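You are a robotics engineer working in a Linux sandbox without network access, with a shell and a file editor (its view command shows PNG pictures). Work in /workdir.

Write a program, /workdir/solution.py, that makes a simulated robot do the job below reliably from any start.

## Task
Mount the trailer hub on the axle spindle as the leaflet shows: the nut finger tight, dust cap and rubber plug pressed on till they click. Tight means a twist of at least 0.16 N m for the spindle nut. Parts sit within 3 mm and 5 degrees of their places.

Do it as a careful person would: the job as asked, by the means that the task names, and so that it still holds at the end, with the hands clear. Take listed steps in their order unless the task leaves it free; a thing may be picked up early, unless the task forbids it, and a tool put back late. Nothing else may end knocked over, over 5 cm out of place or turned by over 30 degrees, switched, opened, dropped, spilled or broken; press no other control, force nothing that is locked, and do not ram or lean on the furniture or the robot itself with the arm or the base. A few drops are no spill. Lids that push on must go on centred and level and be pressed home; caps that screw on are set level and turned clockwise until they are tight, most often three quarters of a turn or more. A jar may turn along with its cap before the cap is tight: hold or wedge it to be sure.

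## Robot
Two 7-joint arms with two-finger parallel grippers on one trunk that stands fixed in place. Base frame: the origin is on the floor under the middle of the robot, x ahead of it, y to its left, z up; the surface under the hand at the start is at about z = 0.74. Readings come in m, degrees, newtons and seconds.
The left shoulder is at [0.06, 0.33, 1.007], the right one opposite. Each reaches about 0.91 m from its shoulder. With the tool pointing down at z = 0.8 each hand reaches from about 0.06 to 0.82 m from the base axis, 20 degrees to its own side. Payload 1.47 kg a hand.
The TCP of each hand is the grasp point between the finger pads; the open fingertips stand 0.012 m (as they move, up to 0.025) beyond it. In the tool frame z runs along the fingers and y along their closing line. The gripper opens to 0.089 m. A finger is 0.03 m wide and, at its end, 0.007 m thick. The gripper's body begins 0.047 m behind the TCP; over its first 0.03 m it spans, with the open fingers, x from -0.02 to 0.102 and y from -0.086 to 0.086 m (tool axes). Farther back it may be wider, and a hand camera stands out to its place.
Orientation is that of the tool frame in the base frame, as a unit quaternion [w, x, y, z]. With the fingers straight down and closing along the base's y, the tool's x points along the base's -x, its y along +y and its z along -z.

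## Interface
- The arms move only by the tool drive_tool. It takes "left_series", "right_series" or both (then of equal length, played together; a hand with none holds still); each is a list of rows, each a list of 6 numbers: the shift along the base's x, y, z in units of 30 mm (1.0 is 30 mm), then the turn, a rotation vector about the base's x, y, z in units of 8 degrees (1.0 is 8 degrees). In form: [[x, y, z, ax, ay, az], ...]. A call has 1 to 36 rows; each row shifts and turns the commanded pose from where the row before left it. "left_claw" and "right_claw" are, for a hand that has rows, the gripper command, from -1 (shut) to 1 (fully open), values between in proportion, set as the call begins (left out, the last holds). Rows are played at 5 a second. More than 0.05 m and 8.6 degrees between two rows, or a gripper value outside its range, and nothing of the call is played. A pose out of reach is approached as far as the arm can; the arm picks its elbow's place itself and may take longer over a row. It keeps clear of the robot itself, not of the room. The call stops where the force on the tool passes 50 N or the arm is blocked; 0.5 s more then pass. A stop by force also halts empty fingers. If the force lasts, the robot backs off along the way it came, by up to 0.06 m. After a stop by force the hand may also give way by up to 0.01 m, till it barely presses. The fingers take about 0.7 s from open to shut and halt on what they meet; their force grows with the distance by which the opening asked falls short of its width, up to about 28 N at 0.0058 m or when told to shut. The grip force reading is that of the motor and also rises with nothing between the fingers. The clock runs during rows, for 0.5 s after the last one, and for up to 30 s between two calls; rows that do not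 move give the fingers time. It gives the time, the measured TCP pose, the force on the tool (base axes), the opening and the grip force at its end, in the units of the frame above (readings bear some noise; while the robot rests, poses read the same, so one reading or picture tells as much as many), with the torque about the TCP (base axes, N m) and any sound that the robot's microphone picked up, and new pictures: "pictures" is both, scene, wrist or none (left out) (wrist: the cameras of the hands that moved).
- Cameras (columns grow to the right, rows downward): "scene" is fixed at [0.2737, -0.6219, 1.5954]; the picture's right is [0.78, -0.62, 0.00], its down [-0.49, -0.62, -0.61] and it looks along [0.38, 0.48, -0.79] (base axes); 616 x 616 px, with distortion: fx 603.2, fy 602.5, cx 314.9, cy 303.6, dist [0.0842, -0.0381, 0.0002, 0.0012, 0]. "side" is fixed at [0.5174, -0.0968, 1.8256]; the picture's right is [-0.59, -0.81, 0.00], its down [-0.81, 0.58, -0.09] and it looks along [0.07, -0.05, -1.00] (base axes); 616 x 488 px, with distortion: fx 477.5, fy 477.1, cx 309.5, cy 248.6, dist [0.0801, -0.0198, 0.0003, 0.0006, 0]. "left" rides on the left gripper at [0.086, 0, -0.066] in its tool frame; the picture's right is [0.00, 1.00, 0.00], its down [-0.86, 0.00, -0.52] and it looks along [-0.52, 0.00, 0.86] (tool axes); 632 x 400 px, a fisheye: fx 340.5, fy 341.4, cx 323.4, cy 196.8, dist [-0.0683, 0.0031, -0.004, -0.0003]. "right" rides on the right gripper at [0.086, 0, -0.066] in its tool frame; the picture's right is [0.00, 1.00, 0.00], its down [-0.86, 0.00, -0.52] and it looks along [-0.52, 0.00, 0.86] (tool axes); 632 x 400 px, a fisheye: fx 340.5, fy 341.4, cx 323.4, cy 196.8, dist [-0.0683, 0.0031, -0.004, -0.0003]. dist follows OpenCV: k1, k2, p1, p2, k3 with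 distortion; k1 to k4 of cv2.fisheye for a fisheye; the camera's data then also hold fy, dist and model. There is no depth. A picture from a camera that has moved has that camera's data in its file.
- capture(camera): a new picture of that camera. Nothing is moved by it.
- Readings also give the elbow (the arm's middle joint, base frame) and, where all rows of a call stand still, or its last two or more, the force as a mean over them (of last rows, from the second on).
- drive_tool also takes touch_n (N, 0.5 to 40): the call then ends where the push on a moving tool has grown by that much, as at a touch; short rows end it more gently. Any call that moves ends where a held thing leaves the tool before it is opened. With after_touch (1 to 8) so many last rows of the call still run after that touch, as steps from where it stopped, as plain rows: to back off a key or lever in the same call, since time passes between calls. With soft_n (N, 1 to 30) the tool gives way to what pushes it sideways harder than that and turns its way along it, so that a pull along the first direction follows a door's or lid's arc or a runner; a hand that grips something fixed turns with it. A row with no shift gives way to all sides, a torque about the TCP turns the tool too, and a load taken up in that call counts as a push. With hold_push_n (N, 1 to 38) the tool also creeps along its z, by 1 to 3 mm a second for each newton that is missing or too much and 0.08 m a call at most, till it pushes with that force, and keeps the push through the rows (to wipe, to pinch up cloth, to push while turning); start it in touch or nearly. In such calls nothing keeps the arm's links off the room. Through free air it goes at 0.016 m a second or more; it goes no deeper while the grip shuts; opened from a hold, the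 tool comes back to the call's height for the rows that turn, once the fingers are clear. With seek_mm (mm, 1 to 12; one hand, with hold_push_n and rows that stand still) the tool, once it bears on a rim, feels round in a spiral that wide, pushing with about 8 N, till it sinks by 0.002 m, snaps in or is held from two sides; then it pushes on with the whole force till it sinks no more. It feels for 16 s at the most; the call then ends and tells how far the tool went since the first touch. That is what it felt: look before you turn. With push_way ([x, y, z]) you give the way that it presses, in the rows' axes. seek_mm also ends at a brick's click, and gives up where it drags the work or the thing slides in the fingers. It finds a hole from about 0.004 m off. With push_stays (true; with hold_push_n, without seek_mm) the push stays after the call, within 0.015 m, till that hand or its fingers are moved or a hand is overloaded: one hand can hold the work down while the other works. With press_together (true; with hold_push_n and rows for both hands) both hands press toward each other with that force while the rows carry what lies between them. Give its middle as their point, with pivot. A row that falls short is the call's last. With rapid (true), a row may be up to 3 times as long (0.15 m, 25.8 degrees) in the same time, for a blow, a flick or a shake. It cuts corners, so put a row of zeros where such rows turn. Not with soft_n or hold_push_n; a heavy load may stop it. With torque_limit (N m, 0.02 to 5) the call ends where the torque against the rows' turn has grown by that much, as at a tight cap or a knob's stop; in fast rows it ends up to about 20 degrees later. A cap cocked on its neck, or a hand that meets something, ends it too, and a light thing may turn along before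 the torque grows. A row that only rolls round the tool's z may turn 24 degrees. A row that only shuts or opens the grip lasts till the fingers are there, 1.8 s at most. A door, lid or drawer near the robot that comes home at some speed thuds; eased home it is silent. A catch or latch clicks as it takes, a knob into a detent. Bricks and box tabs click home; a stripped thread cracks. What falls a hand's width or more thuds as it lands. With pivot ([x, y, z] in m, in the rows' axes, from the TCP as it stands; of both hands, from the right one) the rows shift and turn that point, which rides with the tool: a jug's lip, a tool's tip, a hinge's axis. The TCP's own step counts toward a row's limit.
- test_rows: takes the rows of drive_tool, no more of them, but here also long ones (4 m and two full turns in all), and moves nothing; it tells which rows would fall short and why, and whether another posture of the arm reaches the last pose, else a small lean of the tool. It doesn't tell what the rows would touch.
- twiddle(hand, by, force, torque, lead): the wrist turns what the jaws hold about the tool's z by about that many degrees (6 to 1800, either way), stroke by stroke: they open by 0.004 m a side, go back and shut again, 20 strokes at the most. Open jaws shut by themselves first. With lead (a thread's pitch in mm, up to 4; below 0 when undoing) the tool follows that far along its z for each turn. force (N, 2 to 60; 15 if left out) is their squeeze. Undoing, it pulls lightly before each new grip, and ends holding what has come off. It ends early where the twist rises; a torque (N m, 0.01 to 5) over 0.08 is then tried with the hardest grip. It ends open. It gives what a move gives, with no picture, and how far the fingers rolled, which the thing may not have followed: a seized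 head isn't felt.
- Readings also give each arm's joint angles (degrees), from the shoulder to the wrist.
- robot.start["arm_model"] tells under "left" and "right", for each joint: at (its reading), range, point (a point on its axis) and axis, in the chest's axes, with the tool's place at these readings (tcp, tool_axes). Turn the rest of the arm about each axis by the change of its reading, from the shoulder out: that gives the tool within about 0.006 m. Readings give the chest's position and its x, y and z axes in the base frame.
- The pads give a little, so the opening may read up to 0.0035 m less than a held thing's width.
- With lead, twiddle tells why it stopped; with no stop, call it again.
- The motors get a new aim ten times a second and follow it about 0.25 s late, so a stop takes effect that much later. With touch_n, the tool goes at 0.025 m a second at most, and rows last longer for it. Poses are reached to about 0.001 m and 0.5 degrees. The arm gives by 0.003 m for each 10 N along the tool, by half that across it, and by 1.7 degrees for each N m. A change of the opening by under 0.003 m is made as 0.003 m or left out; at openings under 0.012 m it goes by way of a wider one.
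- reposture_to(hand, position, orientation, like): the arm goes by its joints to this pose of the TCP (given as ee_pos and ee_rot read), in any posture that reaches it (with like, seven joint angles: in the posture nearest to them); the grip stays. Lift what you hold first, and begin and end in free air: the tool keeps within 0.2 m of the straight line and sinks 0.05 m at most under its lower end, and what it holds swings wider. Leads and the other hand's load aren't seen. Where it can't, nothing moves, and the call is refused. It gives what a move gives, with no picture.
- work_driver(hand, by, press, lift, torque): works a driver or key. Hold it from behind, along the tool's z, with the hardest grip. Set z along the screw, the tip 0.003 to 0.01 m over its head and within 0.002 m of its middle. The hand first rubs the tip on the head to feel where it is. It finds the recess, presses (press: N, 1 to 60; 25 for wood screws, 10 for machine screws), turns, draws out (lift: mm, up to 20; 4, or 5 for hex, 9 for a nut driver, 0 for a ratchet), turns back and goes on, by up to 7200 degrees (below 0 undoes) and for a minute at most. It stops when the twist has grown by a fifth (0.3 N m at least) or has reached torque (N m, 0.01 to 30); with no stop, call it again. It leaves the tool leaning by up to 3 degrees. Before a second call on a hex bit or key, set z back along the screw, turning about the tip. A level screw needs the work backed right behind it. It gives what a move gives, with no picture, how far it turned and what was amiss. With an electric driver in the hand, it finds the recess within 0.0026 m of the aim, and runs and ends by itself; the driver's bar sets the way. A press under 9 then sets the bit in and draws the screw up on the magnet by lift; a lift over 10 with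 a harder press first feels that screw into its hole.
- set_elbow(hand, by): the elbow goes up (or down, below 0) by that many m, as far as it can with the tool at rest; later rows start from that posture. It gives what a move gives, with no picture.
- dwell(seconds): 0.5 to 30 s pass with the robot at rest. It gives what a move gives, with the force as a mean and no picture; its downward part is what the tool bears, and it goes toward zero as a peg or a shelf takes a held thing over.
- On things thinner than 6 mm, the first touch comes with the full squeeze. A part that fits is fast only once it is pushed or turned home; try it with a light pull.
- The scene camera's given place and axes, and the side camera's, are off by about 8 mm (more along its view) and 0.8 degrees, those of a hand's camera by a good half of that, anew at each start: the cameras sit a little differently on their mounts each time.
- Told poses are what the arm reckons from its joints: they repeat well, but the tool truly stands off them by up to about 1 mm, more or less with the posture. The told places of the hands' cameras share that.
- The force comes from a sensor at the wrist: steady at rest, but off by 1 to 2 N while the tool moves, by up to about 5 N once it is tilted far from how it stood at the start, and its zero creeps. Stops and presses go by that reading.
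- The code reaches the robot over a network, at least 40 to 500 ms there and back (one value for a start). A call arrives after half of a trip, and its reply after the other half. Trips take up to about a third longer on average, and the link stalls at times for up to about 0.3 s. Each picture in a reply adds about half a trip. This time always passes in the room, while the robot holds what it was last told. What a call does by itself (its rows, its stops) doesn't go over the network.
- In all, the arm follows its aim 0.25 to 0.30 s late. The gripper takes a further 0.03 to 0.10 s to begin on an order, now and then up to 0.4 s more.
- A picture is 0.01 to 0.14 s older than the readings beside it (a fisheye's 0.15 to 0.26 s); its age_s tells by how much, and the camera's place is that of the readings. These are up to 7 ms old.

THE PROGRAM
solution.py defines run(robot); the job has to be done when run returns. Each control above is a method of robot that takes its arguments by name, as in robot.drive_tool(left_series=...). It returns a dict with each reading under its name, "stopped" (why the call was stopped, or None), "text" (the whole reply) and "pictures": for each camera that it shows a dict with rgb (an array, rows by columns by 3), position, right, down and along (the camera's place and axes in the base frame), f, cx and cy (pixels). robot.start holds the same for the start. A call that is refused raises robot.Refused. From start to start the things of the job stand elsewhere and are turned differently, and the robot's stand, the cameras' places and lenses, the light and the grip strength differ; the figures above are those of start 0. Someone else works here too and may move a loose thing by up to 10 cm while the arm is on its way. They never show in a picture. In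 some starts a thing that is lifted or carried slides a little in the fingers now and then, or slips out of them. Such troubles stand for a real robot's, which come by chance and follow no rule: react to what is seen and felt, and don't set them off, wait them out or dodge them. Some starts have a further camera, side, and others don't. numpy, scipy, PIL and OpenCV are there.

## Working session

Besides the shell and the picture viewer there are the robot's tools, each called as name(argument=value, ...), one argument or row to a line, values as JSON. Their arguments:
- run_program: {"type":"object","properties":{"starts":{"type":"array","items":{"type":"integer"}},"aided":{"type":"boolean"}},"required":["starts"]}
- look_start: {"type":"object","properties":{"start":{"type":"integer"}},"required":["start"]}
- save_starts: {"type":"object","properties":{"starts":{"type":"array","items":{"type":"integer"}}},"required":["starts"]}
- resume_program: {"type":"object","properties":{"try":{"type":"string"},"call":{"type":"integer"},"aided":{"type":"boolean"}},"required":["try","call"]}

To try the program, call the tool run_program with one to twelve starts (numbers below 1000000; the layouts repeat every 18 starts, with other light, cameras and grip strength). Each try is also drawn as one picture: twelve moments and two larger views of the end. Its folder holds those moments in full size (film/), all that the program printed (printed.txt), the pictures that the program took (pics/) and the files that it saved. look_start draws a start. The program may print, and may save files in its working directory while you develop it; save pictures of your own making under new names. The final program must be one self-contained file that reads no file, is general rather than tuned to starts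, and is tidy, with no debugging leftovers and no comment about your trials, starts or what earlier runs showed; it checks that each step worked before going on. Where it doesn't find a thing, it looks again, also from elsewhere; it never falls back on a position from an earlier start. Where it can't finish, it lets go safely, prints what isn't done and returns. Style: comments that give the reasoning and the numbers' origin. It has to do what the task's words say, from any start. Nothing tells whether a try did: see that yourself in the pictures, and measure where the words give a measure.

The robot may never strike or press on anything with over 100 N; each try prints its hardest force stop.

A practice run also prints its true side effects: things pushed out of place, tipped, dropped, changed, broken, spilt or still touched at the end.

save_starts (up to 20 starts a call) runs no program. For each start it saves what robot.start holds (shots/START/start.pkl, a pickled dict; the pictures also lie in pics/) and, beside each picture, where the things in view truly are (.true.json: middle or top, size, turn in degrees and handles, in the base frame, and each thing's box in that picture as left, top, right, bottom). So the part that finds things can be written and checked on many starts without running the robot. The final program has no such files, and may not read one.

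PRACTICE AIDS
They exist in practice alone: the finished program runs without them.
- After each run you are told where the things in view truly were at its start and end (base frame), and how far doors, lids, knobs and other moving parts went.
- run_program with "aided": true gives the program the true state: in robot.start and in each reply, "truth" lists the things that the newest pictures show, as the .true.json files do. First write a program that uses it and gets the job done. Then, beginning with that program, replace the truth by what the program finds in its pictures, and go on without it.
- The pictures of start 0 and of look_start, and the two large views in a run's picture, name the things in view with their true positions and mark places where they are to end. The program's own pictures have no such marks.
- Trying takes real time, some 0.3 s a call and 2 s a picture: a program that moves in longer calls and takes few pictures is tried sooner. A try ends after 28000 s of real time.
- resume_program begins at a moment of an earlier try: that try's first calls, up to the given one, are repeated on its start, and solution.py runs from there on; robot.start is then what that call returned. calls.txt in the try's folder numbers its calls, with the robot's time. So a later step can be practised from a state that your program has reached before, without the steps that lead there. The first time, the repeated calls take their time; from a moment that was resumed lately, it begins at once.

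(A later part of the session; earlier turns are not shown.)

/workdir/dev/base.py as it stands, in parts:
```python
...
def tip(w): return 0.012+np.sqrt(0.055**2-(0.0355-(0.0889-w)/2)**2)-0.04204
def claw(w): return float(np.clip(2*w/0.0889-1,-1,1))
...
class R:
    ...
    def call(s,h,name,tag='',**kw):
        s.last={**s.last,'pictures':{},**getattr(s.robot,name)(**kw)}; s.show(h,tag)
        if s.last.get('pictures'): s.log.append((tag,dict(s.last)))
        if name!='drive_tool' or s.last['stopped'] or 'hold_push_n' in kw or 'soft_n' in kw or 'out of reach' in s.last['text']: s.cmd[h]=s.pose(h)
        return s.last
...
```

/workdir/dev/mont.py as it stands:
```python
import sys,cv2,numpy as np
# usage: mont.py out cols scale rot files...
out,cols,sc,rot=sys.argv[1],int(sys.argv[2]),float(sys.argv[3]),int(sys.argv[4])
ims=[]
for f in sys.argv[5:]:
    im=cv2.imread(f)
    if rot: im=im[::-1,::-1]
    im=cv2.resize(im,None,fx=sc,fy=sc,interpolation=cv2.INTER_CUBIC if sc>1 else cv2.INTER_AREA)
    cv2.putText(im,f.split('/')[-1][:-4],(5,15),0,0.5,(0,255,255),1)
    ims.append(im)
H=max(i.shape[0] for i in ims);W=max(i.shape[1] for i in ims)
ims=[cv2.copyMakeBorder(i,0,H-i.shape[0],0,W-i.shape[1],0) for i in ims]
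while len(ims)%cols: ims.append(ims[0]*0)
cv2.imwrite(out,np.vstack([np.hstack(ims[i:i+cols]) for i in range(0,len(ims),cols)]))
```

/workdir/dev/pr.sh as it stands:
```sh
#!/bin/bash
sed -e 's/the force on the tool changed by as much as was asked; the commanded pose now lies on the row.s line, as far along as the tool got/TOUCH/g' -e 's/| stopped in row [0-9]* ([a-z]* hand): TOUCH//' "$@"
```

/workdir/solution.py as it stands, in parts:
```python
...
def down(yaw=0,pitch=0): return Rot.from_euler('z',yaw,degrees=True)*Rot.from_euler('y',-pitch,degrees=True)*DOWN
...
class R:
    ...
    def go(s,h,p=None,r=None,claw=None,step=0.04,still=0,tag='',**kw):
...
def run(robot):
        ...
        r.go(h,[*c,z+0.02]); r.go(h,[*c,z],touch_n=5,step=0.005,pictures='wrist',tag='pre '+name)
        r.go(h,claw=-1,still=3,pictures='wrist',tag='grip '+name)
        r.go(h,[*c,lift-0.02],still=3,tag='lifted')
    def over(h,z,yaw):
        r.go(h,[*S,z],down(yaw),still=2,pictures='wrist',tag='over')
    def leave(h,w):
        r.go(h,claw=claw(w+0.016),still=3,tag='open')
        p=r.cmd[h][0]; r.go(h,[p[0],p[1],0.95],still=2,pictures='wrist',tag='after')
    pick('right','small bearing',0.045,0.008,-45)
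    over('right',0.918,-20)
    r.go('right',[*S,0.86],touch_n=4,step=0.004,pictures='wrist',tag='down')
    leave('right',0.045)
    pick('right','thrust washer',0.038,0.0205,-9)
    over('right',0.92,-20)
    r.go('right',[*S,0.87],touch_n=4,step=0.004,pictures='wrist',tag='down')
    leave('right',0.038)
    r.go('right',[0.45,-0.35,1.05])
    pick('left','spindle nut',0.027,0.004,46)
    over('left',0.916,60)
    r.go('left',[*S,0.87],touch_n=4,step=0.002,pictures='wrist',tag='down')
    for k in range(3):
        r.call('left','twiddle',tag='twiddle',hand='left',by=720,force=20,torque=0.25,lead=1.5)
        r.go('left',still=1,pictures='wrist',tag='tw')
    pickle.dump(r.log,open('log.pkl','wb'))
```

resume_program(
  try="005_start0",
  call=34,
  aided=true,
)

```text
start 0: the program ran to its end; ended at 178 s after 32 calls; force stops 0; side effects: none; picture: runs/006_start0/film.png
truly, at the start (base frame, m): grease seal middle [0.552, -0.434, 0.744], turned -68.0 degrees; large bearing middle [0.412, -0.046, 0.748], turned -76.0 degrees; trailer hub middle [0.699, 0.032, 0.778], turned -153.0 degrees; small bearing middle [0.724, -0.15, 0.747], turned -45.0 degrees; thrust washer middle [0.66, -0.295, 0.762], turned -99.0 degrees; nut retainer middle [0.427, -0.189, 0.745], turned 73.0 degrees; spindle nut middle [0.689, 0.216, 0.747], turned -44.0 degrees; dust cap middle [0.509, -0.186, 0.76], turned 91.0 degrees; grease plug middle [0.538, 0.057, 0.746], turned -69.0 degrees
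truly, at the end (base frame, m): grease seal middle [0.61, -0.079, 0.789], turned -63.0 degrees; large bearing middle [0.61, -0.08, 0.802], turned -74.0 degrees; trailer hub middle [0.609, -0.079, 0.824], turned -135.0 degrees; small bearing middle [0.724, -0.15, 0.747], turned -45.0 degrees; thrust washer middle [0.61, -0.08, 0.863], turned -120.0 degrees; nut retainer middle [0.427, -0.189, 0.745], turned 73.0 degrees; spindle nut middle [0.7, -0.061, 0.747], turned 133.0 degrees; dust cap middle [0.509, -0.186, 0.76], turned 91.0 degrees; grease plug middle [0.538, 0.057, 0.746], turned -69.0 degrees; washer rest middle [0.66, -0.295, 0.75], turned -99.0 degrees; leaflet middle [0.95, -0.191, 0.873], turned -91.0 degrees
ies on the row's line, as far along as the tool got | stopped in row 4 (right hand): the force on the tool changed by as much as was asked; the commanded pose now lies on the row's line, as far along as the tool got
open t 128.8 r [0.6107, -0.0783, 0.9118] F [-0.2, -0.2, 0.0] M [0.05, -0.02, -0.01] w 0.0536 0.1 None | 
after t 130.4 r [0.6102, -0.0786, 0.951] F [-0.1, -0.3, 0.0] M [0.06, 0.0, 0.0] w 0.0536 0.0 None | 
 t 133.3 r [0.4493, -0.3504, 1.0504] F [-0.5, 0.0, -0.3] M [0.01, -0.06, -0.02] w 0.0536 0.1 None | 
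 t 136.3 l [0.6888, 0.2163, 0.9312] F [-0.4, 0.0, -0.4] M [-0.01, -0.06, 0.0] w 0.0428 0.1 None | 
 t 138.1 l [0.688, 0.2169, 0.7891] F [0.1, 0.0, -0.7] M [0.0, 0.01, -0.01] w 0.0428 0.1 None | 
pre spindle nut t 140.8 l [0.6881, 0.2165, 0.7691] F [-0.3, 0.0, -0.3] M [0.0, -0.04, 0.01] w 0.0428 0.1 None | 
grip spindle nut t 143.0 l [0.6881, 0.2166, 0.7693] F [0.0, 0.2, 0.1] M [-0.03, -0.01, 0.0] w 0.0274 28.4 None | 
lifted t 145.7 l [0.6882, 0.2163, 0.9301] F [-0.1, -0.3, -0.7] M [0.03, -0.02, 0.0] w 0.0274 27.7 None | 
over t 148.6 l [0.6148, -0.059, 0.9167] F [-3.4, 26.6, 3.7] M [0.64, 0.08, -0.17] w 0.0266 27.5 None | 
down t 150.1 l [0.6149, -0.0591, 0.9162] F [-0.8, 2.1, -0.5] M [0.06, -0.06, -0.02] w 0.0266 27.6 stopped in row 3 (left hand): the force on the tool changed by as much as was asked; the commanded pose now lies on the row's line, as far along as the tool got | stopped in row 3 (left hand): the force on the tool changed by as much as was asked; the commanded pose now lies on the row's line, as far along as the tool got
twiddle t 168.4 l [0.6172, -0.0628, 0.9133] F [-0.4, 0.0, -0.2] M [0.0, -0.06, 0.0] w 0.0 18.9 the grip shut on nothing | fingers rolled: 60.0 / strokes: 1 / stopped: the grip shut on nothing
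tw t 169.7 l [0.6172, -0.0628, 0.9133] F [-0.4, 0.0, -0.1] M [-0.01, -0.07, 0.0] w 0.0 18.7 None | 
twiddle t 172.2 l [0.6172, -0.0628, 0.9133] F [-0.4, -0.1, -0.1] M [0.0, -0.06, 0.0] w 0.0 17.9 the jaws are shut, and hold nothing | fingers rolled: 0.0 / strokes: 0 / stopped: the jaws are shut, and hold nothing
tw t 173.4 l [0.6172, -0.0628, 0.9133] F [-0.3, -0.1, -0.2] M [0.0, -0.04, 0.0] w 0.0 18.7 None | 
twiddle t 176.0 l [0.6172, -0.0628, 0.9133] F [-0.4, -0.1, -0.2] M [0.01, -0.07, -0.01] w 0.0 18.3 the jaws are shut, and hold nothing | fingers rolled: 0.0 / strokes: 0 / stopped: the jaws are shut, and hold nothing
tw t 177.2 l [0.6172, -0.0628, 0.9133] F [-0.5, -0.1, -0.2] M [0.0, -0.08, -0.01] w 0.0 18.7 None |
```

```bash
cd /workdir; dev/pr.sh runs/006_start0/printed.txt | head -18;  P=runs/006_start0/pics; python3 dev/mont.py v/a.png 4 0.72 1 $(ls $P/*.png | grep -v -e scene -e side -e 000_ | head -14)
```

```text
 t 92.9 r [0.7234, -0.1495, 0.9286] F [0.0, -0.1, -0.4] M [0.03, 0.0, 0.0] w 0.0608 0.1 None | 
 t 95.3 r [0.7233, -0.1494, 0.7918] F [-0.2, -0.1, -0.1] M [0.02, -0.02, -0.01] w 0.0608 0.0 None | 
pre small bearing t 96.9 r [0.7238, -0.1504, 0.7867] F [0.0, -0.2, 0.3] M [0.06, 0.01, -0.01] w 0.0608 0.0 stopped in row 4 (right hand): TOUCH 
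grip small bearing t 99.2 r [0.7236, -0.1504, 0.7867] F [-0.1, -0.1, 0.0] M [0.03, -0.01, 0.0] w 0.0 23.0 None | 
lifted t 101.6 r [0.7231, -0.1503, 0.9304] F [-0.3, -0.1, 0.0] M [0.03, -0.04, -0.01] w 0.0 23.2 None | 
over t 103.7 r [0.6097, -0.0785, 0.9179] F [-0.1, 0.1, -0.1] M [-0.01, -0.01, 0.0] w 0.0 22.4 None | 
down t 105.3 r [0.6099, -0.0784, 0.9133] F [-0.4, -0.1, 0.5] M [0.0, 0.0, 0.0] w 0.0 22.6 stopped in row 3 (right hand): TOUCH 
open t 107.8 r [0.6096, -0.0782, 0.913] F [-0.2, -0.1, -0.1] M [0.03, -0.03, -0.01] w 0.0608 0.1 None | 
after t 110.1 r [0.6093, -0.0782, 0.9487] F [-0.2, 0.0, -0.1] M [0.01, -0.03, 0.0] w 0.0608 0.0 None | 
 t 113.1 r [0.6598, -0.2942, 0.929] F [-0.1, -0.1, -0.1] M [0.03, -0.01, 0.0] w 0.0536 0.1 None | 
 t 115.5 r [0.6598, -0.295, 0.8046] F [-0.3, -0.2, -0.1] M [0.04, -0.04, -0.01] w 0.0536 0.0 None | 
pre thrust washer t 117.4 r [0.6597, -0.2955, 0.7842] F [0.0, -0.1, 0.0] M [0.02, 0.01, -0.01] w 0.0536 0.0 None | 
grip thrust washer t 119.9 r [0.6596, -0.2954, 0.7845] F [-0.1, -0.2, 0.2] M [0.02, 0.0, 0.0] w 0.0382 27.9 None | 
lifted t 122.3 r [0.6601, -0.2949, 0.9305] F [-0.3, -0.1, -0.3] M [0.03, -0.03, 0.0] w 0.0382 27.6 None | 
over t 124.8 r [0.6101, -0.0784, 0.9198] F [-0.3, -0.3, -0.1] M [0.05, -0.02, 0.0] w 0.0382 27.9 None | 
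down t 126.7 r [0.6102, -0.0786, 0.911] F [-0.6, -0.5, -0.4] M [0.05, -0.01, 0.0] w 0.0382 28.3 stopped in row 4 (right hand): TOUCH 
open t 128.8 r [0.6107, -0.0783, 0.9118] F [-0.2, -0.2, 0.0] M [0.05, -0.02, -0.01] w 0.0536 0.1 None | 
after t 130.4 r [0.6102, -0.0786, 0.951] F [-0.1, -0.3, 0.0] M [0.06, 0.0, 0.0] w 0.0536 0.0 None | 
```

View /workdir/v/a.png

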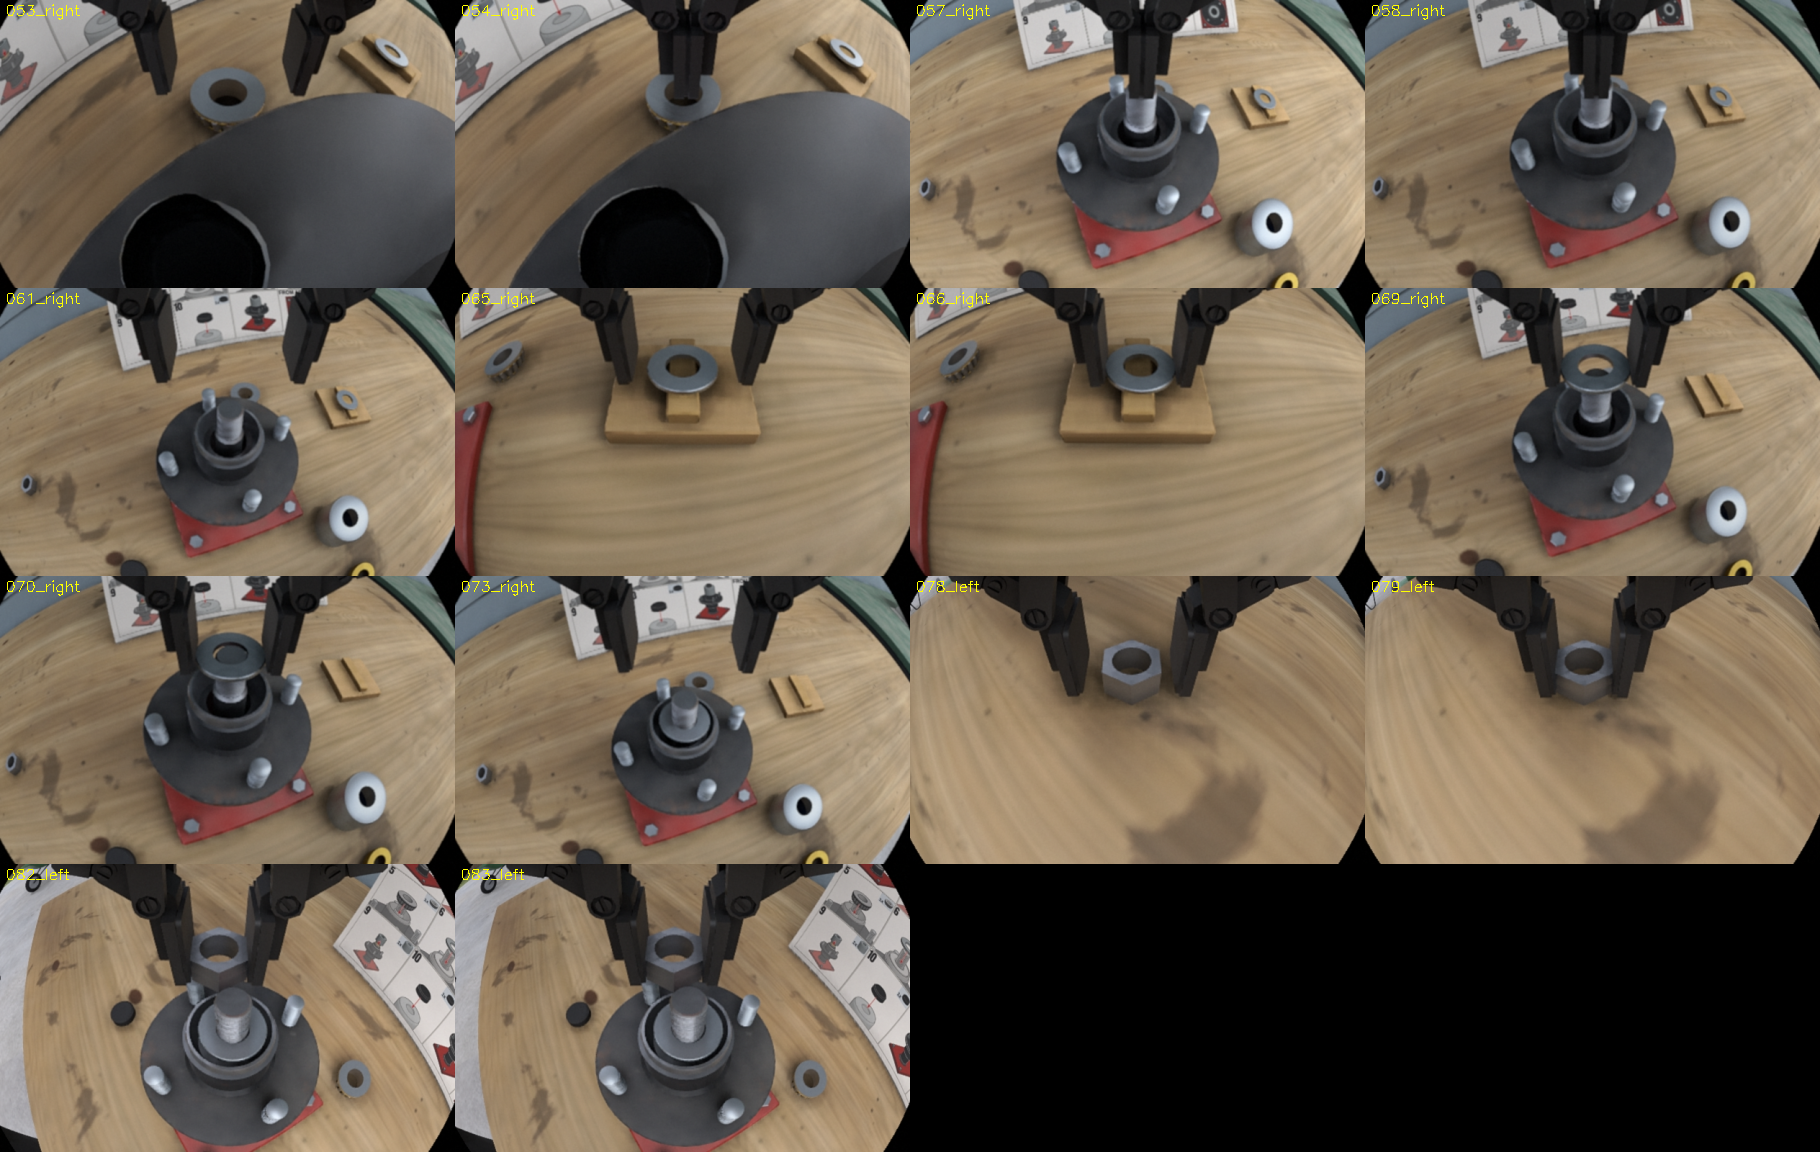

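```bash
cd /workdir; python3 - <<'EOF'
s=open('solution.py').read()
s=s.replace("0.045,0.008,-45)","0.045,0.008,-130)").replace("over('right',0.918,-20)","over('right',0.928,-20)").replace("over('left',0.916,60)","over('left',0.926,60)").replace("over('right',0.92,-20)","over('right',0.922,-20)")
s=s.replace("r.go(h,[*S,z],down(yaw),still=2","r.go(h,[*S,0.94],down(yaw)); r.go(h,[*S,z],down(yaw),still=2")
open('solution.py','w').write(s)
EOF
```

```text
(no output)
```

resume_program(
  try="005_start0",
  call=34,
  aided=true,
)

```text
start 0: the program ran to its end; ended at 182 s after 35 calls; force stops 0; side effects: none; picture: runs/007_start0/film.png
truly, at the start (base frame, m): grease seal middle [0.552, -0.434, 0.744], turned -68.0 degrees; large bearing middle [0.412, -0.046, 0.748], turned -76.0 degrees; trailer hub middle [0.699, 0.032, 0.778], turned -153.0 degrees; small bearing middle [0.724, -0.15, 0.747], turned -45.0 degrees; thrust washer middle [0.66, -0.295, 0.762], turned -99.0 degrees; nut retainer middle [0.427, -0.189, 0.745], turned 73.0 degrees; spindle nut middle [0.689, 0.216, 0.747], turned -44.0 degrees; dust cap middle [0.509, -0.186, 0.76], turned 91.0 degrees; grease plug middle [0.538, 0.057, 0.746], turned -69.0 degrees
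truly, at the end (base frame, m): trailer hub middle [0.609, -0.079, 0.824], turned -135.0 degrees; small bearing middle [0.725, -0.151, 0.747], turned -45.0 degrees; thrust washer middle [0.61, -0.079, 0.863], turned -111.0 degrees; nut retainer middle [0.427, -0.189, 0.745], turned 73.0 degrees; spindle nut middle [0.61, -0.08, 0.883], turned -92.0 degrees; dust cap middle [0.509, -0.186, 0.76], turned 91.0 degrees; grease plug middle [0.538, 0.057, 0.746], turned -69.0 degrees; washer rest middle [0.66, -0.295, 0.75], turned -99.0 degrees; leaflet middle [0.95, -0.191, 0.873], turned -91.0 degrees
 force on the tool changed by as much as was asked; the commanded pose now lies on the row's line, as far along as the tool got
open t 133.5 r [0.6099, -0.0786, 0.8872] F [-0.1, -0.2, 0.0] M [0.03, -0.01, 0.0] w 0.0536 0.1 None | 
after t 135.2 r [0.6095, -0.0787, 0.9505] F [-0.2, -0.4, -0.1] M [0.07, -0.02, 0.0] w 0.0536 0.0 None | 
 t 138.2 r [0.4492, -0.3503, 1.0506] F [-0.1, -0.4, -0.3] M [0.07, 0.0, 0.0] w 0.054 0.1 None | 
 t 140.5 l [0.6896, 0.2165, 0.9324] F [-0.2, 0.0, 0.8] M [0.0, -0.04, 0.0] w 0.0428 0.1 None | 
 t 142.2 l [0.689, 0.2157, 0.7898] F [-0.3, -0.5, 0.3] M [0.06, -0.06, -0.01] w 0.0428 0.0 None | 
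pre spindle nut t 144.0 l [0.6888, 0.2158, 0.7689] F [-0.2, -0.1, -0.2] M [0.0, -0.03, 0.0] w 0.0428 0.0 None | 
grip spindle nut t 146.2 l [0.6886, 0.2158, 0.7688] F [-0.4, -0.3, 0.0] M [0.02, -0.05, 0.0] w 0.0266 28.1 None | 
lifted t 148.9 l [0.6888, 0.2164, 0.9298] F [-0.6, -0.2, -0.5] M [0.02, -0.1, 0.0] w 0.0266 28.5 None | 
 t 151.5 l [0.6093, -0.0789, 0.9407] F [-0.7, 0.0, -0.9] M [-0.02, -0.11, 0.0] w 0.0266 27.9 None | 
over t 153.0 l [0.6098, -0.0782, 0.9261] F [-0.4, -0.1, -0.5] M [0.01, -0.05, 0.0] w 0.0266 27.8 None | 
down t 155.5 l [0.6098, -0.0783, 0.9178] F [-0.5, 0.1, -0.7] M [-0.02, -0.08, 0.01] w 0.0266 27.9 stopped in row 8 (left hand): the force on the tool changed by as much as was asked; the commanded pose now lies on the row's line, as far along as the tool got | stopped in row 8 (left hand): the force on the tool changed by as much as was asked; the commanded pose now lies on the row's line, as far along as the tool got
twiddle t 172.5 l [0.6099, -0.0768, 0.9163] F [-0.2, 0.0, -0.2] M [-0.02, -0.03, 0.0] w 0.0 18.2 the grip shut on nothing | fingers rolled: 60.0 / strokes: 1 / stopped: the grip shut on nothing
tw t 173.7 l [0.6099, -0.077, 0.9166] F [-0.4, -0.1, -0.2] M [0.01, -0.06, 0.0] w 0.0 18.4 None | 
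twiddle t 176.2 l [0.61, -0.077, 0.9166] F [-0.3, -0.1, -0.1] M [0.01, -0.05, 0.0] w 0.0 19.0 the jaws are shut, and hold nothing | fingers rolled: 0.0 / strokes: 0 / stopped: the jaws are shut, and hold nothing
tw t 177.6 l [0.6099, -0.077, 0.9166] F [-0.3, 0.0, -0.2] M [0.0, -0.05, 0.0] w 0.0 17.8 None | 
twiddle t 180.1 l [0.6099, -0.077, 0.9166] F [-0.2, -0.1, -0.1] M [0.01, -0.03, 0.0] w 0.0 17.9 the jaws are shut, and hold nothing | fingers rolled: 0.0 / strokes: 0 / stopped: the jaws are shut, and hold nothing
tw t 181.4 l [0.61, -0.077, 0.9166] F [-0.4, 0.0, -0.3] M [0.0, -0.07, 0.0] w 0.0 18.7 None |
```

```bash
cd /workdir; dev/pr.sh runs/007_start0/printed.txt | grep -v '^ t';  P=runs/007_start0/pics; python3 dev/mont.py v/a.png 4 0.72 1 $(ls $P/*.png | grep -v -e scene -e side -e 000_ | sed -n '2,5p;8,10p;13,17p')
```

```text
pre small bearing t 98.4 r [0.7246, -0.1504, 0.777] F [0.5, -0.8, 0.4] M [0.05, 0.06, 0.03] w 0.0608 0.0 stopped in row 5 (right hand): TOUCH 
grip small bearing t 100.6 r [0.7246, -0.1492, 0.779] F [-1.4, -0.6, 4.7] M [0.07, -0.03, 0.01] w 0.0 21.7 None | 
lifted t 102.0 r [0.7238, -0.1494, 0.8556] F [-0.1, -0.3, 0.6] M [0.05, 0.01, 0.0] w 0.0 22.5 stopped in row 3 (right hand): the held thing left the tool; the commanded pose is now the measured one | stopped in row 3 (right hand): the held thing left the tool; the commanded pose is now the measured one
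over t 107.9 r [0.61, -0.0781, 0.9265] F [-0.3, 0.0, 0.0] M [0.01, -0.04, 0.0] w 0.0 22.0 None | 
down t 110.0 r [0.6105, -0.0779, 0.9134] F [-0.5, -0.4, 0.6] M [0.02, -0.03, 0.0] w 0.0 21.6 stopped in row 6 (right hand): TOUCH 
open t 112.5 r [0.6097, -0.0778, 0.9134] F [-0.2, 0.0, -0.2] M [0.0, -0.02, 0.0] w 0.0608 0.0 None | 
after t 114.0 r [0.6099, -0.0778, 0.9502] F [-0.2, -0.1, -0.1] M [0.03, -0.02, -0.01] w 0.0608 0.1 None | 
pre thrust washer t 119.8 r [0.6597, -0.295, 0.784] F [0.0, -0.3, 0.0] M [0.05, 0.02, 0.0] w 0.0536 0.1 None | 
grip thrust washer t 122.2 r [0.6596, -0.2953, 0.7845] F [0.0, -0.2, 0.2] M [0.02, 0.0, 0.0] w 0.0382 28.1 None | 
lifted t 124.6 r [0.6593, -0.2952, 0.93] F [-0.2, -0.2, -0.3] M [0.03, -0.01, 0.0] w 0.0382 27.2 None | 
over t 128.2 r [0.6093, -0.0787, 0.9222] F [-0.3, -0.2, -0.1] M [0.03, -0.03, 0.0] w 0.0382 27.7 None | 
down t 131.5 r [0.6099, -0.0786, 0.8872] F [-0.1, -0.4, 0.5] M [0.05, 0.01, 0.0] w 0.0382 28.4 stopped in row 12 (right hand): TOUCH 
open t 133.5 r [0.6099, -0.0786, 0.8872] F [-0.1, -0.2, 0.0] M [0.03, -0.01, 0.0] w 0.0536 0.1 None | 
after t 135.2 r [0.6095, -0.0787, 0.9505] F [-0.2, -0.4, -0.1] M [0.07, -0.02, 0.0] w 0.0536 0.0 None | 
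pre spindle nut t 144.0 l [0.6888, 0.2158, 0.7689] F [-0.2, -0.1, -0.2] M [0.0, -0.03, 0.0] w 0.0428 0.0 None | 
grip spindle nut t 146.2 l [0.6886, 0.2158, 0.7688] F [-0.4, -0.3, 0.0] M [0.02, -0.05, 0.0] w 0.0266 28.1 None | 
lifted t 148.9 l [0.6888, 0.2164, 0.9298] F [-0.6, -0.2, -0.5] M [0.02, -0.1, 0.0] w 0.0266 28.5 None | 
over t 153.0 l [0.6098, -0.0782, 0.9261] F [-0.4, -0.1, -0.5] M [0.01, -0.05, 0.0] w 0.0266 27.8 None | 
down t 155.5 l [0.6098, -0.0783, 0.9178] F [-0.5, 0.1, -0.7] M [-0.02, -0.08, 0.01] w 0.0266 27.9 stopped in row 8 (left hand): TOUCH 
twiddle t 172.5 l [0.6099, -0.0768, 0.9163] F [-0.2, 0.0, -0.2] M [-0.02, -0.03, 0.0] w 0.0 18.2 the grip shut on nothing | fingers rolled: 60.0 / strokes: 1 / stopped: the grip shut on nothing
tw t 173.7 l [0.6099, -0.077, 0.9166] F [-0.4, -0.1, -0.2] M [0.01, -0.06, 0.0] w 0.0 18.4 None | 
twiddle t 176.2 l [0.61, -0.077, 0.9166] F [-0.3, -0.1, -0.1] M [0.01, -0.05, 0.0] w 0.0 19.0 the jaws are shut, and hold nothing | fingers rolled: 0.0 / strokes: 0 / stopped: the jaws are shut, and hold nothing
tw t 177.6 l [0.6099, -0.077, 0.9166] F [-0.3, 0.0, -0.2] M [0.0, -0.05, 0.0] w 0.0 17.8 None | 
twiddle t 180.1 l [0.6099, -0.077, 0.9166] F [-0.2, -0.1, -0.1] M [0.01, -0.03, 0.0] w 0.0 17.9 the jaws are shut, and hold nothing | fingers rolled: 0.0 / strokes: 0 / stopped: the jaws are shut, and hold nothing
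tw t 181.4 l [0.61, -0.077, 0.9166] F [-0.4, 0.0, -0.3] M [0.0, -0.07, 0.0] w 0.0 18.7 None | 
```

View /workdir/v/a.png

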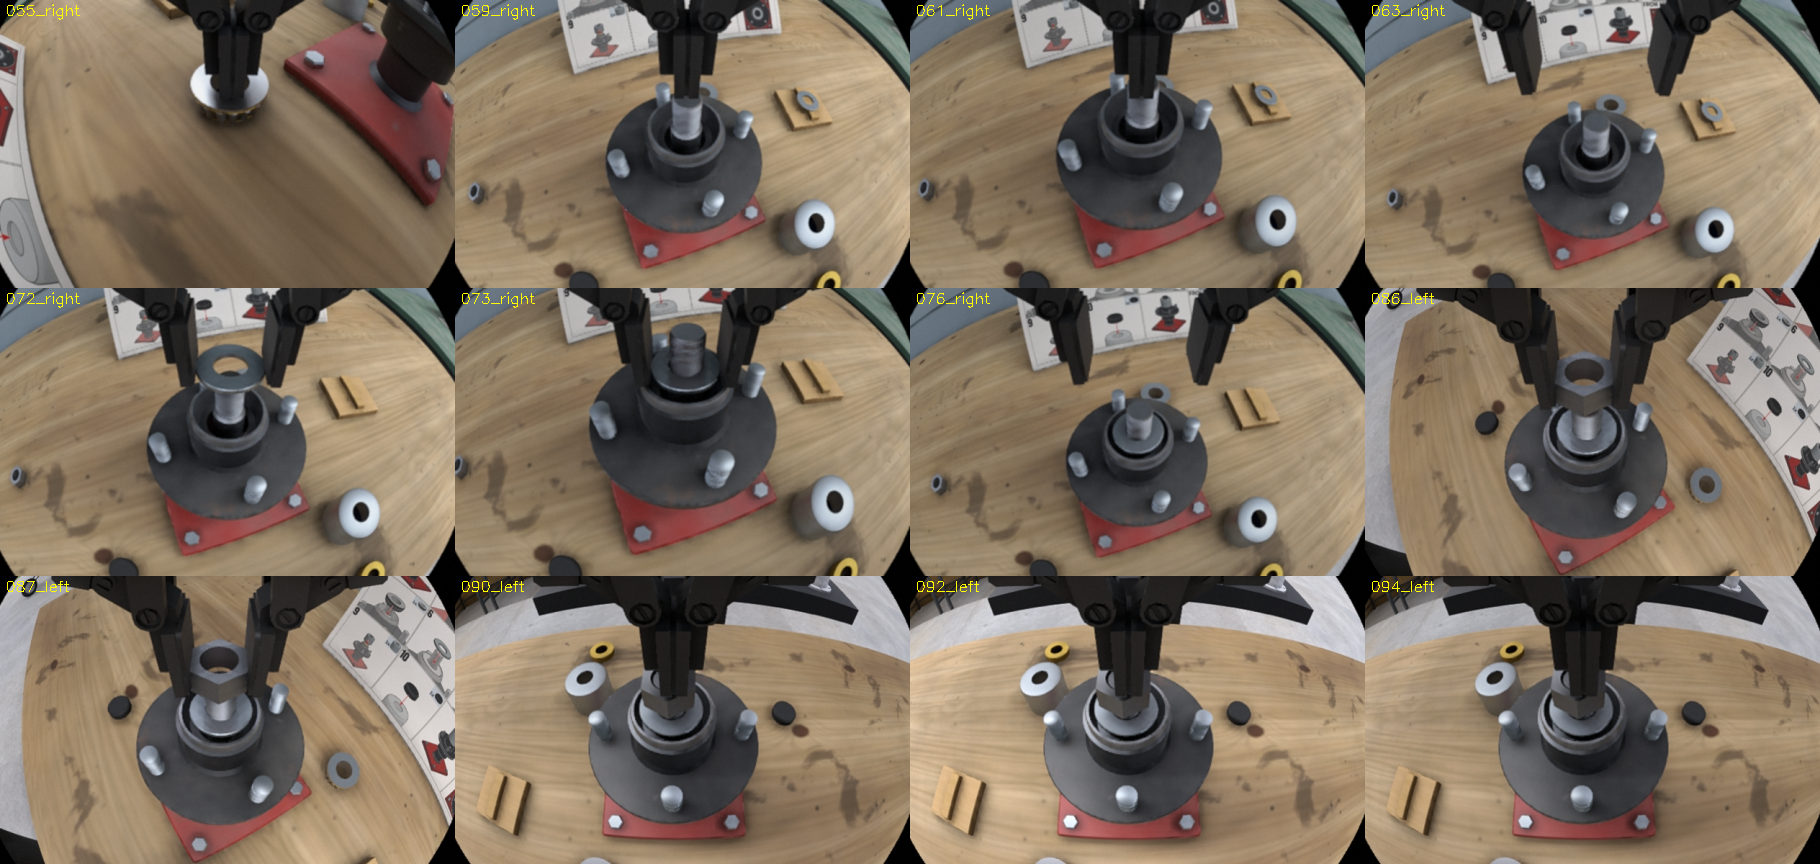

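```bash
cd /workdir; cat dev/base.py > solution.py; cat >> solution.py <<'EOF'
S=np.array([0.6101,-0.0785]); Z=0.74
T={'small bearing':(0.724,-0.15),'thrust washer':(0.66,-0.295),'spindle nut':(0.689,0.216)}
def run(robot):
    r=R(robot)
    def pick(h,name,w,foot,yaw,lift=0.95):
        c=np.array(T[name])
        r.go(h,[*c,lift-0.02],down(yaw),claw=claw(w+0.016))
        z=Z+foot+tip(w)
        r.go(h,[*c,z+0.02]); r.go(h,[*c,z],touch_n=5,step=0.005,tag='pre '+name)
        r.go(h,claw=-1,still=3,pictures='wrist',tag='grip '+name)
        r.go(h,[*c,lift-0.02],still=3,tag='lifted')
    def over(h,z,yaw):
        r.go(h,[*S,0.94],down(yaw)); r.go(h,[*S,z],down(yaw),still=2,pictures='wrist',tag='over')
    def leave(h,w):
        r.go(h,claw=claw(w+0.016),still=3,tag='open')
        p=r.cmd[h][0]; r.go(h,[p[0],p[1],0.95],still=2,pictures='wrist',tag='after')
    r.go('right',[0.6,-0.3,0.98],down(-120))
    pick('right','small bearing',0.045,0.008,-212)
    over('right',0.928,-120)
    r.go('right',[*S,0.86],touch_n=4,step=0.004,pictures='wrist',tag='down')
    leave('right',0.045)
    pick('right','thrust washer',0.038,0.0205,-9)
    over('right',0.922,-20)
    r.go('right',[*(S+[0.002,0.001]),0.87],touch_n=3,step=0.004,pictures='wrist',tag='down')
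    r.go('right',still=3,hold_push_n=6,seek_mm=4,pictures='wrist',tag='seek')
    leave('right',0.038)
    r.go('right',[0.45,-0.35,1.05])
    pick('left','spindle nut',0.027,0.004,46)
    over('left',0.926,60)
    r.go('left',[*S,0.87],touch_n=3,step=0.002,tag='down')
    r.go('left',still=3,hold_push_n=6,seek_mm=4,pictures='wrist',tag='seek')
    for k in range(2):
        r.call('left','twiddle',tag='twiddle',hand='left',by=720,force=20,torque=0.25,lead=1.5)
        r.go('left',still=1,pictures='wrist',tag='tw')
    pickle.dump(r.log,open('log.pkl','wb'))
EOF
```

```text
(no output)
```

resume_program(
  try="005_start0",
  call=34,
  aided=true,
)

```text
start 0: the program ran to its end; ended at 294 s after 36 calls; force stops 0; side effects: none; picture: runs/008_start0/film.png
truly, at the start (base frame, m): grease seal middle [0.552, -0.434, 0.744], turned -68.0 degrees; large bearing middle [0.412, -0.046, 0.748], turned -76.0 degrees; trailer hub middle [0.699, 0.032, 0.778], turned -153.0 degrees; small bearing middle [0.724, -0.15, 0.747], turned -45.0 degrees; thrust washer middle [0.66, -0.295, 0.762], turned -99.0 degrees; nut retainer middle [0.427, -0.189, 0.745], turned 73.0 degrees; spindle nut middle [0.689, 0.216, 0.747], turned -44.0 degrees; dust cap middle [0.509, -0.186, 0.76], turned 91.0 degrees; grease plug middle [0.538, 0.057, 0.746], turned -69.0 degrees
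truly, at the end (base frame, m): trailer hub middle [0.609, -0.079, 0.824], turned -135.0 degrees; small bearing middle [0.61, -0.08, 0.855], turned 44.0 degrees; thrust washer middle [0.61, -0.079, 0.864], turned -111.0 degrees; nut retainer middle [0.427, -0.189, 0.745], turned 73.0 degrees; spindle nut middle [0.61, -0.08, 0.877], turned -30.0 degrees; dust cap middle [0.509, -0.186, 0.76], turned 91.0 degrees; grease plug middle [0.538, 0.057, 0.746], turned -69.0 degrees; washer rest middle [0.66, -0.295, 0.75], turned -99.0 degrees; leaflet middle [0.95, -0.191, 0.873], turned -91.0 degrees
2, 0.8874] F [0.3, -1.2, 2.7] M [0.08, -0.05, -0.02] w 0.0382 27.4 None | the right tool went since the first touch: [-0.0003, 0.0004, 0.0002]
open t 158.3 r [0.6083, -0.0769, 0.8856] F [0.1, -0.2, -0.1] M [0.04, 0.01, 0.0] w 0.054 0.1 None | 
after t 159.9 r [0.608, -0.0772, 0.948] F [-0.3, -0.3, 0.0] M [0.05, -0.04, 0.0] w 0.054 0.1 None | 
 t 163.5 r [0.4486, -0.3486, 1.0481] F [-0.2, -0.3, -0.2] M [0.07, -0.02, 0.01] w 0.054 0.0 None | 
 t 166.7 l [0.6889, 0.2164, 0.9312] F [-0.5, -0.2, -0.2] M [0.03, -0.08, 0.0] w 0.0428 0.1 None | 
 t 169.1 l [0.6888, 0.2161, 0.7898] F [-0.3, 0.2, 0.1] M [-0.04, -0.05, 0.0] w 0.0428 0.1 None | 
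pre spindle nut t 171.0 l [0.6888, 0.2158, 0.7699] F [-0.7, -0.1, 0.2] M [0.01, -0.11, 0.01] w 0.0428 0.1 None | 
grip spindle nut t 173.7 l [0.6889, 0.2159, 0.7702] F [-1.0, 0.1, 1.9] M [0.0, -0.03, 0.0] w 0.0266 28.0 None | 
lifted t 176.3 l [0.6883, 0.216, 0.9302] F [-0.5, -0.1, -0.4] M [0.01, -0.07, -0.01] w 0.0266 27.7 None | 
 t 179.0 l [0.6092, -0.0784, 0.9406] F [-0.4, 0.2, -0.8] M [-0.04, -0.07, 0.01] w 0.0266 27.1 None | 
over t 180.4 l [0.6092, -0.0785, 0.9265] F [-0.5, -0.1, -0.7] M [0.0, -0.08, 0.0] w 0.0266 27.8 None | 
down t 182.8 l [0.6094, -0.0786, 0.9189] F [-0.7, -1.0, -0.1] M [-0.02, -0.09, 0.0] w 0.0266 27.5 stopped in row 7 (left hand): the force on the tool changed by as much as was asked; the commanded pose now lies on the row's line, as far along as the tool got | stopped in row 7 (left hand): the force on the tool changed by as much as was asked; the commanded pose now lies on the row's line, as far along as the tool got
seek t 190.2 l [0.61, -0.0798, 0.9055] F [-0.7, -0.2, 0.3] M [0.0, -0.06, -0.02] w 0.0266 27.8 stopped in row 4 (left hand): it sank and bears again, or is held from two sides; the commanded pose is now the measured one | the left tool went since the first touch: [0.0001, 0.0, -0.0001] / stopped in row 4 (left hand): it sank and bears again, or is held from two sides; the commanded pose is now the measured one
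twiddle t 239.2 l [0.6105, -0.0797, 0.9023] F [-0.1, 0.0, -0.3] M [0.0, -0.01, 0.0] w 0.041 0.1 None | fingers rolled: 720.0 / strokes: 5
tw t 240.4 l [0.6105, -0.0797, 0.9023] F [-0.2, -0.2, -0.2] M [0.02, -0.03, 0.0] w 0.041 0.0 None | 
twiddle t 292.3 l [0.6102, -0.0797, 0.8996] F [-0.5, -0.5, -0.2] M [0.06, -0.08, -0.01] w 0.041 0.0 None | fingers rolled: 720.0 / strokes: 5
tw t 293.5 l [0.6102, -0.0797, 0.8996] F [-0.2, -0.4, -0.4] M [0.05, -0.04, 0.0] w 0.041 0.1 None |
```

```bash
cd /workdir; dev/pr.sh runs/008_start0/printed.txt | grep -v '^ t';  P=runs/008_start0/pics; python3 dev/mont.py v/a.png 4 0.72 1 $(ls $P/*.png | grep -v -e scene -e side -e 000_ | sed -n '1p;3,4p;7,9p;12,15p')
```

```text
pre small bearing t 102.0 r [0.7231, -0.1515, 0.7705] F [-0.1, -0.2, 0.2] M [0.04, 0.0, 0.0] w 0.0608 0.0 None | 
grip small bearing t 104.9 r [0.7227, -0.1515, 0.7706] F [0.3, -0.2, 0.1] M [0.0, 0.01, 0.0] w 0.0432 28.4 None | 
lifted t 107.4 r [0.7223, -0.1511, 0.9292] F [-0.1, 0.1, -1.1] M [-0.01, -0.02, 0.0] w 0.0432 28.0 None | 
over t 112.1 r [0.6086, -0.079, 0.9264] F [-0.2, -0.1, -1.0] M [0.02, -0.01, -0.01] w 0.0432 28.0 None | 
down t 115.7 r [0.6094, -0.0779, 0.8867] F [2.2, 1.9, -0.1] M [0.08, -0.06, 0.0] w 0.0432 27.6 stopped in row 13 (right hand): TOUCH 
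open t 117.8 r [0.6088, -0.0787, 0.8868] F [-0.2, -0.1, 0.1] M [0.02, -0.03, 0.0] w 0.0616 0.1 None | 
after t 119.4 r [0.6086, -0.0789, 0.9503] F [-0.3, -0.1, 0.0] M [0.02, -0.03, 0.0] w 0.0616 0.0 None | 
pre thrust washer t 126.9 r [0.6593, -0.2958, 0.7846] F [-0.3, -0.3, 0.0] M [0.05, -0.03, 0.0] w 0.0544 0.1 None | 
grip thrust washer t 129.2 r [0.6593, -0.2959, 0.785] F [-0.2, -0.3, 0.2] M [0.04, -0.02, 0.0] w 0.0382 27.7 None | 
lifted t 131.6 r [0.659, -0.2956, 0.9304] F [-0.1, -0.1, -0.2] M [0.02, 0.0, 0.0] w 0.0382 27.6 None | 
over t 135.3 r [0.6097, -0.0792, 0.9228] F [-0.2, -0.3, -0.3] M [0.05, -0.02, 0.0] w 0.0382 28.3 None | 
down t 138.6 r [0.6099, -0.0786, 0.8873] F [-0.2, -0.5, 0.5] M [0.04, 0.01, 0.01] w 0.0382 28.0 stopped in row 11 (right hand): TOUCH 
seek t 156.2 r [0.6097, -0.0782, 0.8874] F [0.3, -1.2, 2.7] M [0.08, -0.05, -0.02] w 0.0382 27.4 None | the right tool went since the first touch: [-0.0003, 0.0004, 0.0002]
open t 158.3 r [0.6083, -0.0769, 0.8856] F [0.1, -0.2, -0.1] M [0.04, 0.01, 0.0] w 0.054 0.1 None | 
after t 159.9 r [0.608, -0.0772, 0.948] F [-0.3, -0.3, 0.0] M [0.05, -0.04, 0.0] w 0.054 0.1 None | 
pre spindle nut t 171.0 l [0.6888, 0.2158, 0.7699] F [-0.7, -0.1, 0.2] M [0.01, -0.11, 0.01] w 0.0428 0.1 None | 
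grip spindle nut t 173.7 l [0.6889, 0.2159, 0.7702] F [-1.0, 0.1, 1.9] M [0.0, -0.03, 0.0] w 0.0266 28.0 None | 
lifted t 176.3 l [0.6883, 0.216, 0.9302] F [-0.5, -0.1, -0.4] M [0.01, -0.07, -0.01] w 0.0266 27.7 None | 
over t 180.4 l [0.6092, -0.0785, 0.9265] F [-0.5, -0.1, -0.7] M [0.0, -0.08, 0.0] w 0.0266 27.8 None | 
down t 182.8 l [0.6094, -0.0786, 0.9189] F [-0.7, -1.0, -0.1] M [-0.02, -0.09, 0.0] w 0.0266 27.5 stopped in row 7 (left hand): TOUCH 
seek t 190.2 l [0.61, -0.0798, 0.9055] F [-0.7, -0.2, 0.3] M [0.0, -0.06, -0.02] w 0.0266 27.8 stopped in row 4 (left hand): it sank and bears again, or is held from two sides; the commanded pose is now the measured one | the left tool went since the first touch: [0.0001, 0.0, -0.0001] / stopped in row 4 (left hand): it sank and bears again, or is held from two sides; the commanded pose is now the measured one
twiddle t 239.2 l [0.6105, -0.0797, 0.9023] F [-0.1, 0.0, -0.3] M [0.0, -0.01, 0.0] w 0.041 0.1 None | fingers rolled: 720.0 / strokes: 5
tw t 240.4 l [0.6105, -0.0797, 0.9023] F [-0.2, -0.2, -0.2] M [0.02, -0.03, 0.0] w 0.041 0.0 None | 
twiddle t 292.3 l [0.6102, -0.0797, 0.8996] F [-0.5, -0.5, -0.2] M [0.06, -0.08, -0.01] w 0.041 0.0 None | fingers rolled: 720.0 / strokes: 5
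tw t 293.5 l [0.6102, -0.0797, 0.8996] F [-0.2, -0.4, -0.4] M [0.05, -0.04, 0.0] w 0.041 0.1 None | 
```

View /workdir/v/a.png

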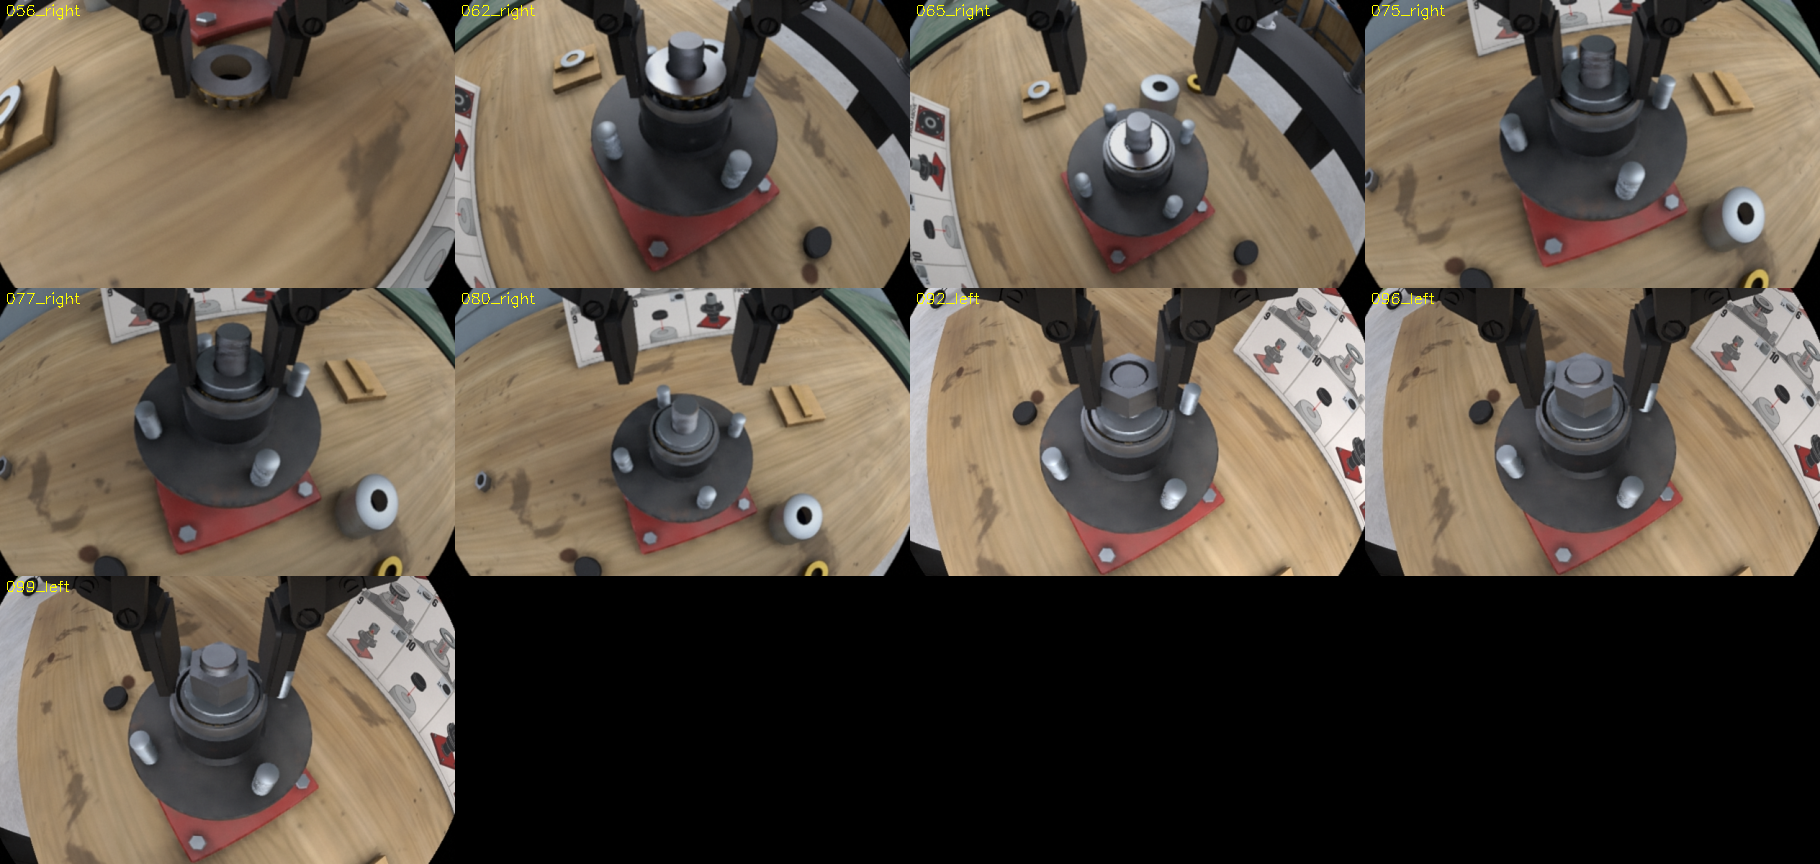

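```bash
cd /workdir; tail -2 runs/008_start0/calls.txt; cat dev/base.py > solution.py; cat >> solution.py <<'EOF'
S=np.array([0.6101,-0.0790]); Z=0.74
T={'ret':(0.427,-0.189),'cap':(0.509,-0.186),'plug':(0.538,0.057)}
def run(robot):
    r=R(robot)
    def pick(h,name,w,foot,yaw,lift=0.97,cl=-1):
        c=np.array(T[name])
        r.go(h,[*c,lift-0.02],down(yaw),claw=claw(w+0.016))
        z=Z+foot+tip(w)
        r.go(h,[*c,z+0.02]); r.go(h,[*c,z],touch_n=5,step=0.005,tag='pre '+name)
        r.go(h,claw=cl,still=3,pictures='wrist',tag='grip '+name)
        r.go(h,[*c,lift-0.02],still=3,tag='lifted')
    def over(h,z,yaw):
        r.go(h,[*S,0.96],down(yaw)); r.go(h,[*S,z],down(yaw),still=2,pictures='wrist',tag='over')
    def leave(h,w):
        r.go(h,claw=claw(w+0.016),still=3,tag='open')
        p=r.cmd[h][0]; r.go(h,[p[0],p[1],0.96],still=2,pictures='wrist',tag='after')
    for k in range(3):
        L=r.call('left','twiddle',tag='twiddle',hand='left',by=720,force=20,torque=0.25,lead=1.5)
        if 'stopped' in L['text']: break
    r.go('left',still=1,pictures='wrist',tag='tw')
    r.go('left',claw=-1,still=3,tag='grip')
    r.call('left','drive_tool',tag='torque',left_series=[[0,0,0,0,0,-0.125]]*15,torque_limit=0.22)
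    r.go('left',still=3,tag='hold')
    leave('left',0.03)
    r.go('left',[0.45,0.3,1.05])
    r.go('right',[0.427,-0.189,0.97],down(-30))
    pick('right','ret',0.037,0.002,-10)
    over('right',0.924,-20)
    r.go('right',[*S,0.89],touch_n=3,step=0.002,pictures='wrist',tag='down')
    r.go('right',still=3,hold_push_n=6,seek_mm=4,pictures='wrist',tag='seek')
    leave('right',0.037)
    pickle.dump(r.log,open('log.pkl','wb'))
EOF
```

```text
69 292.3 s twiddle
70 293.5 s drive_tool
```

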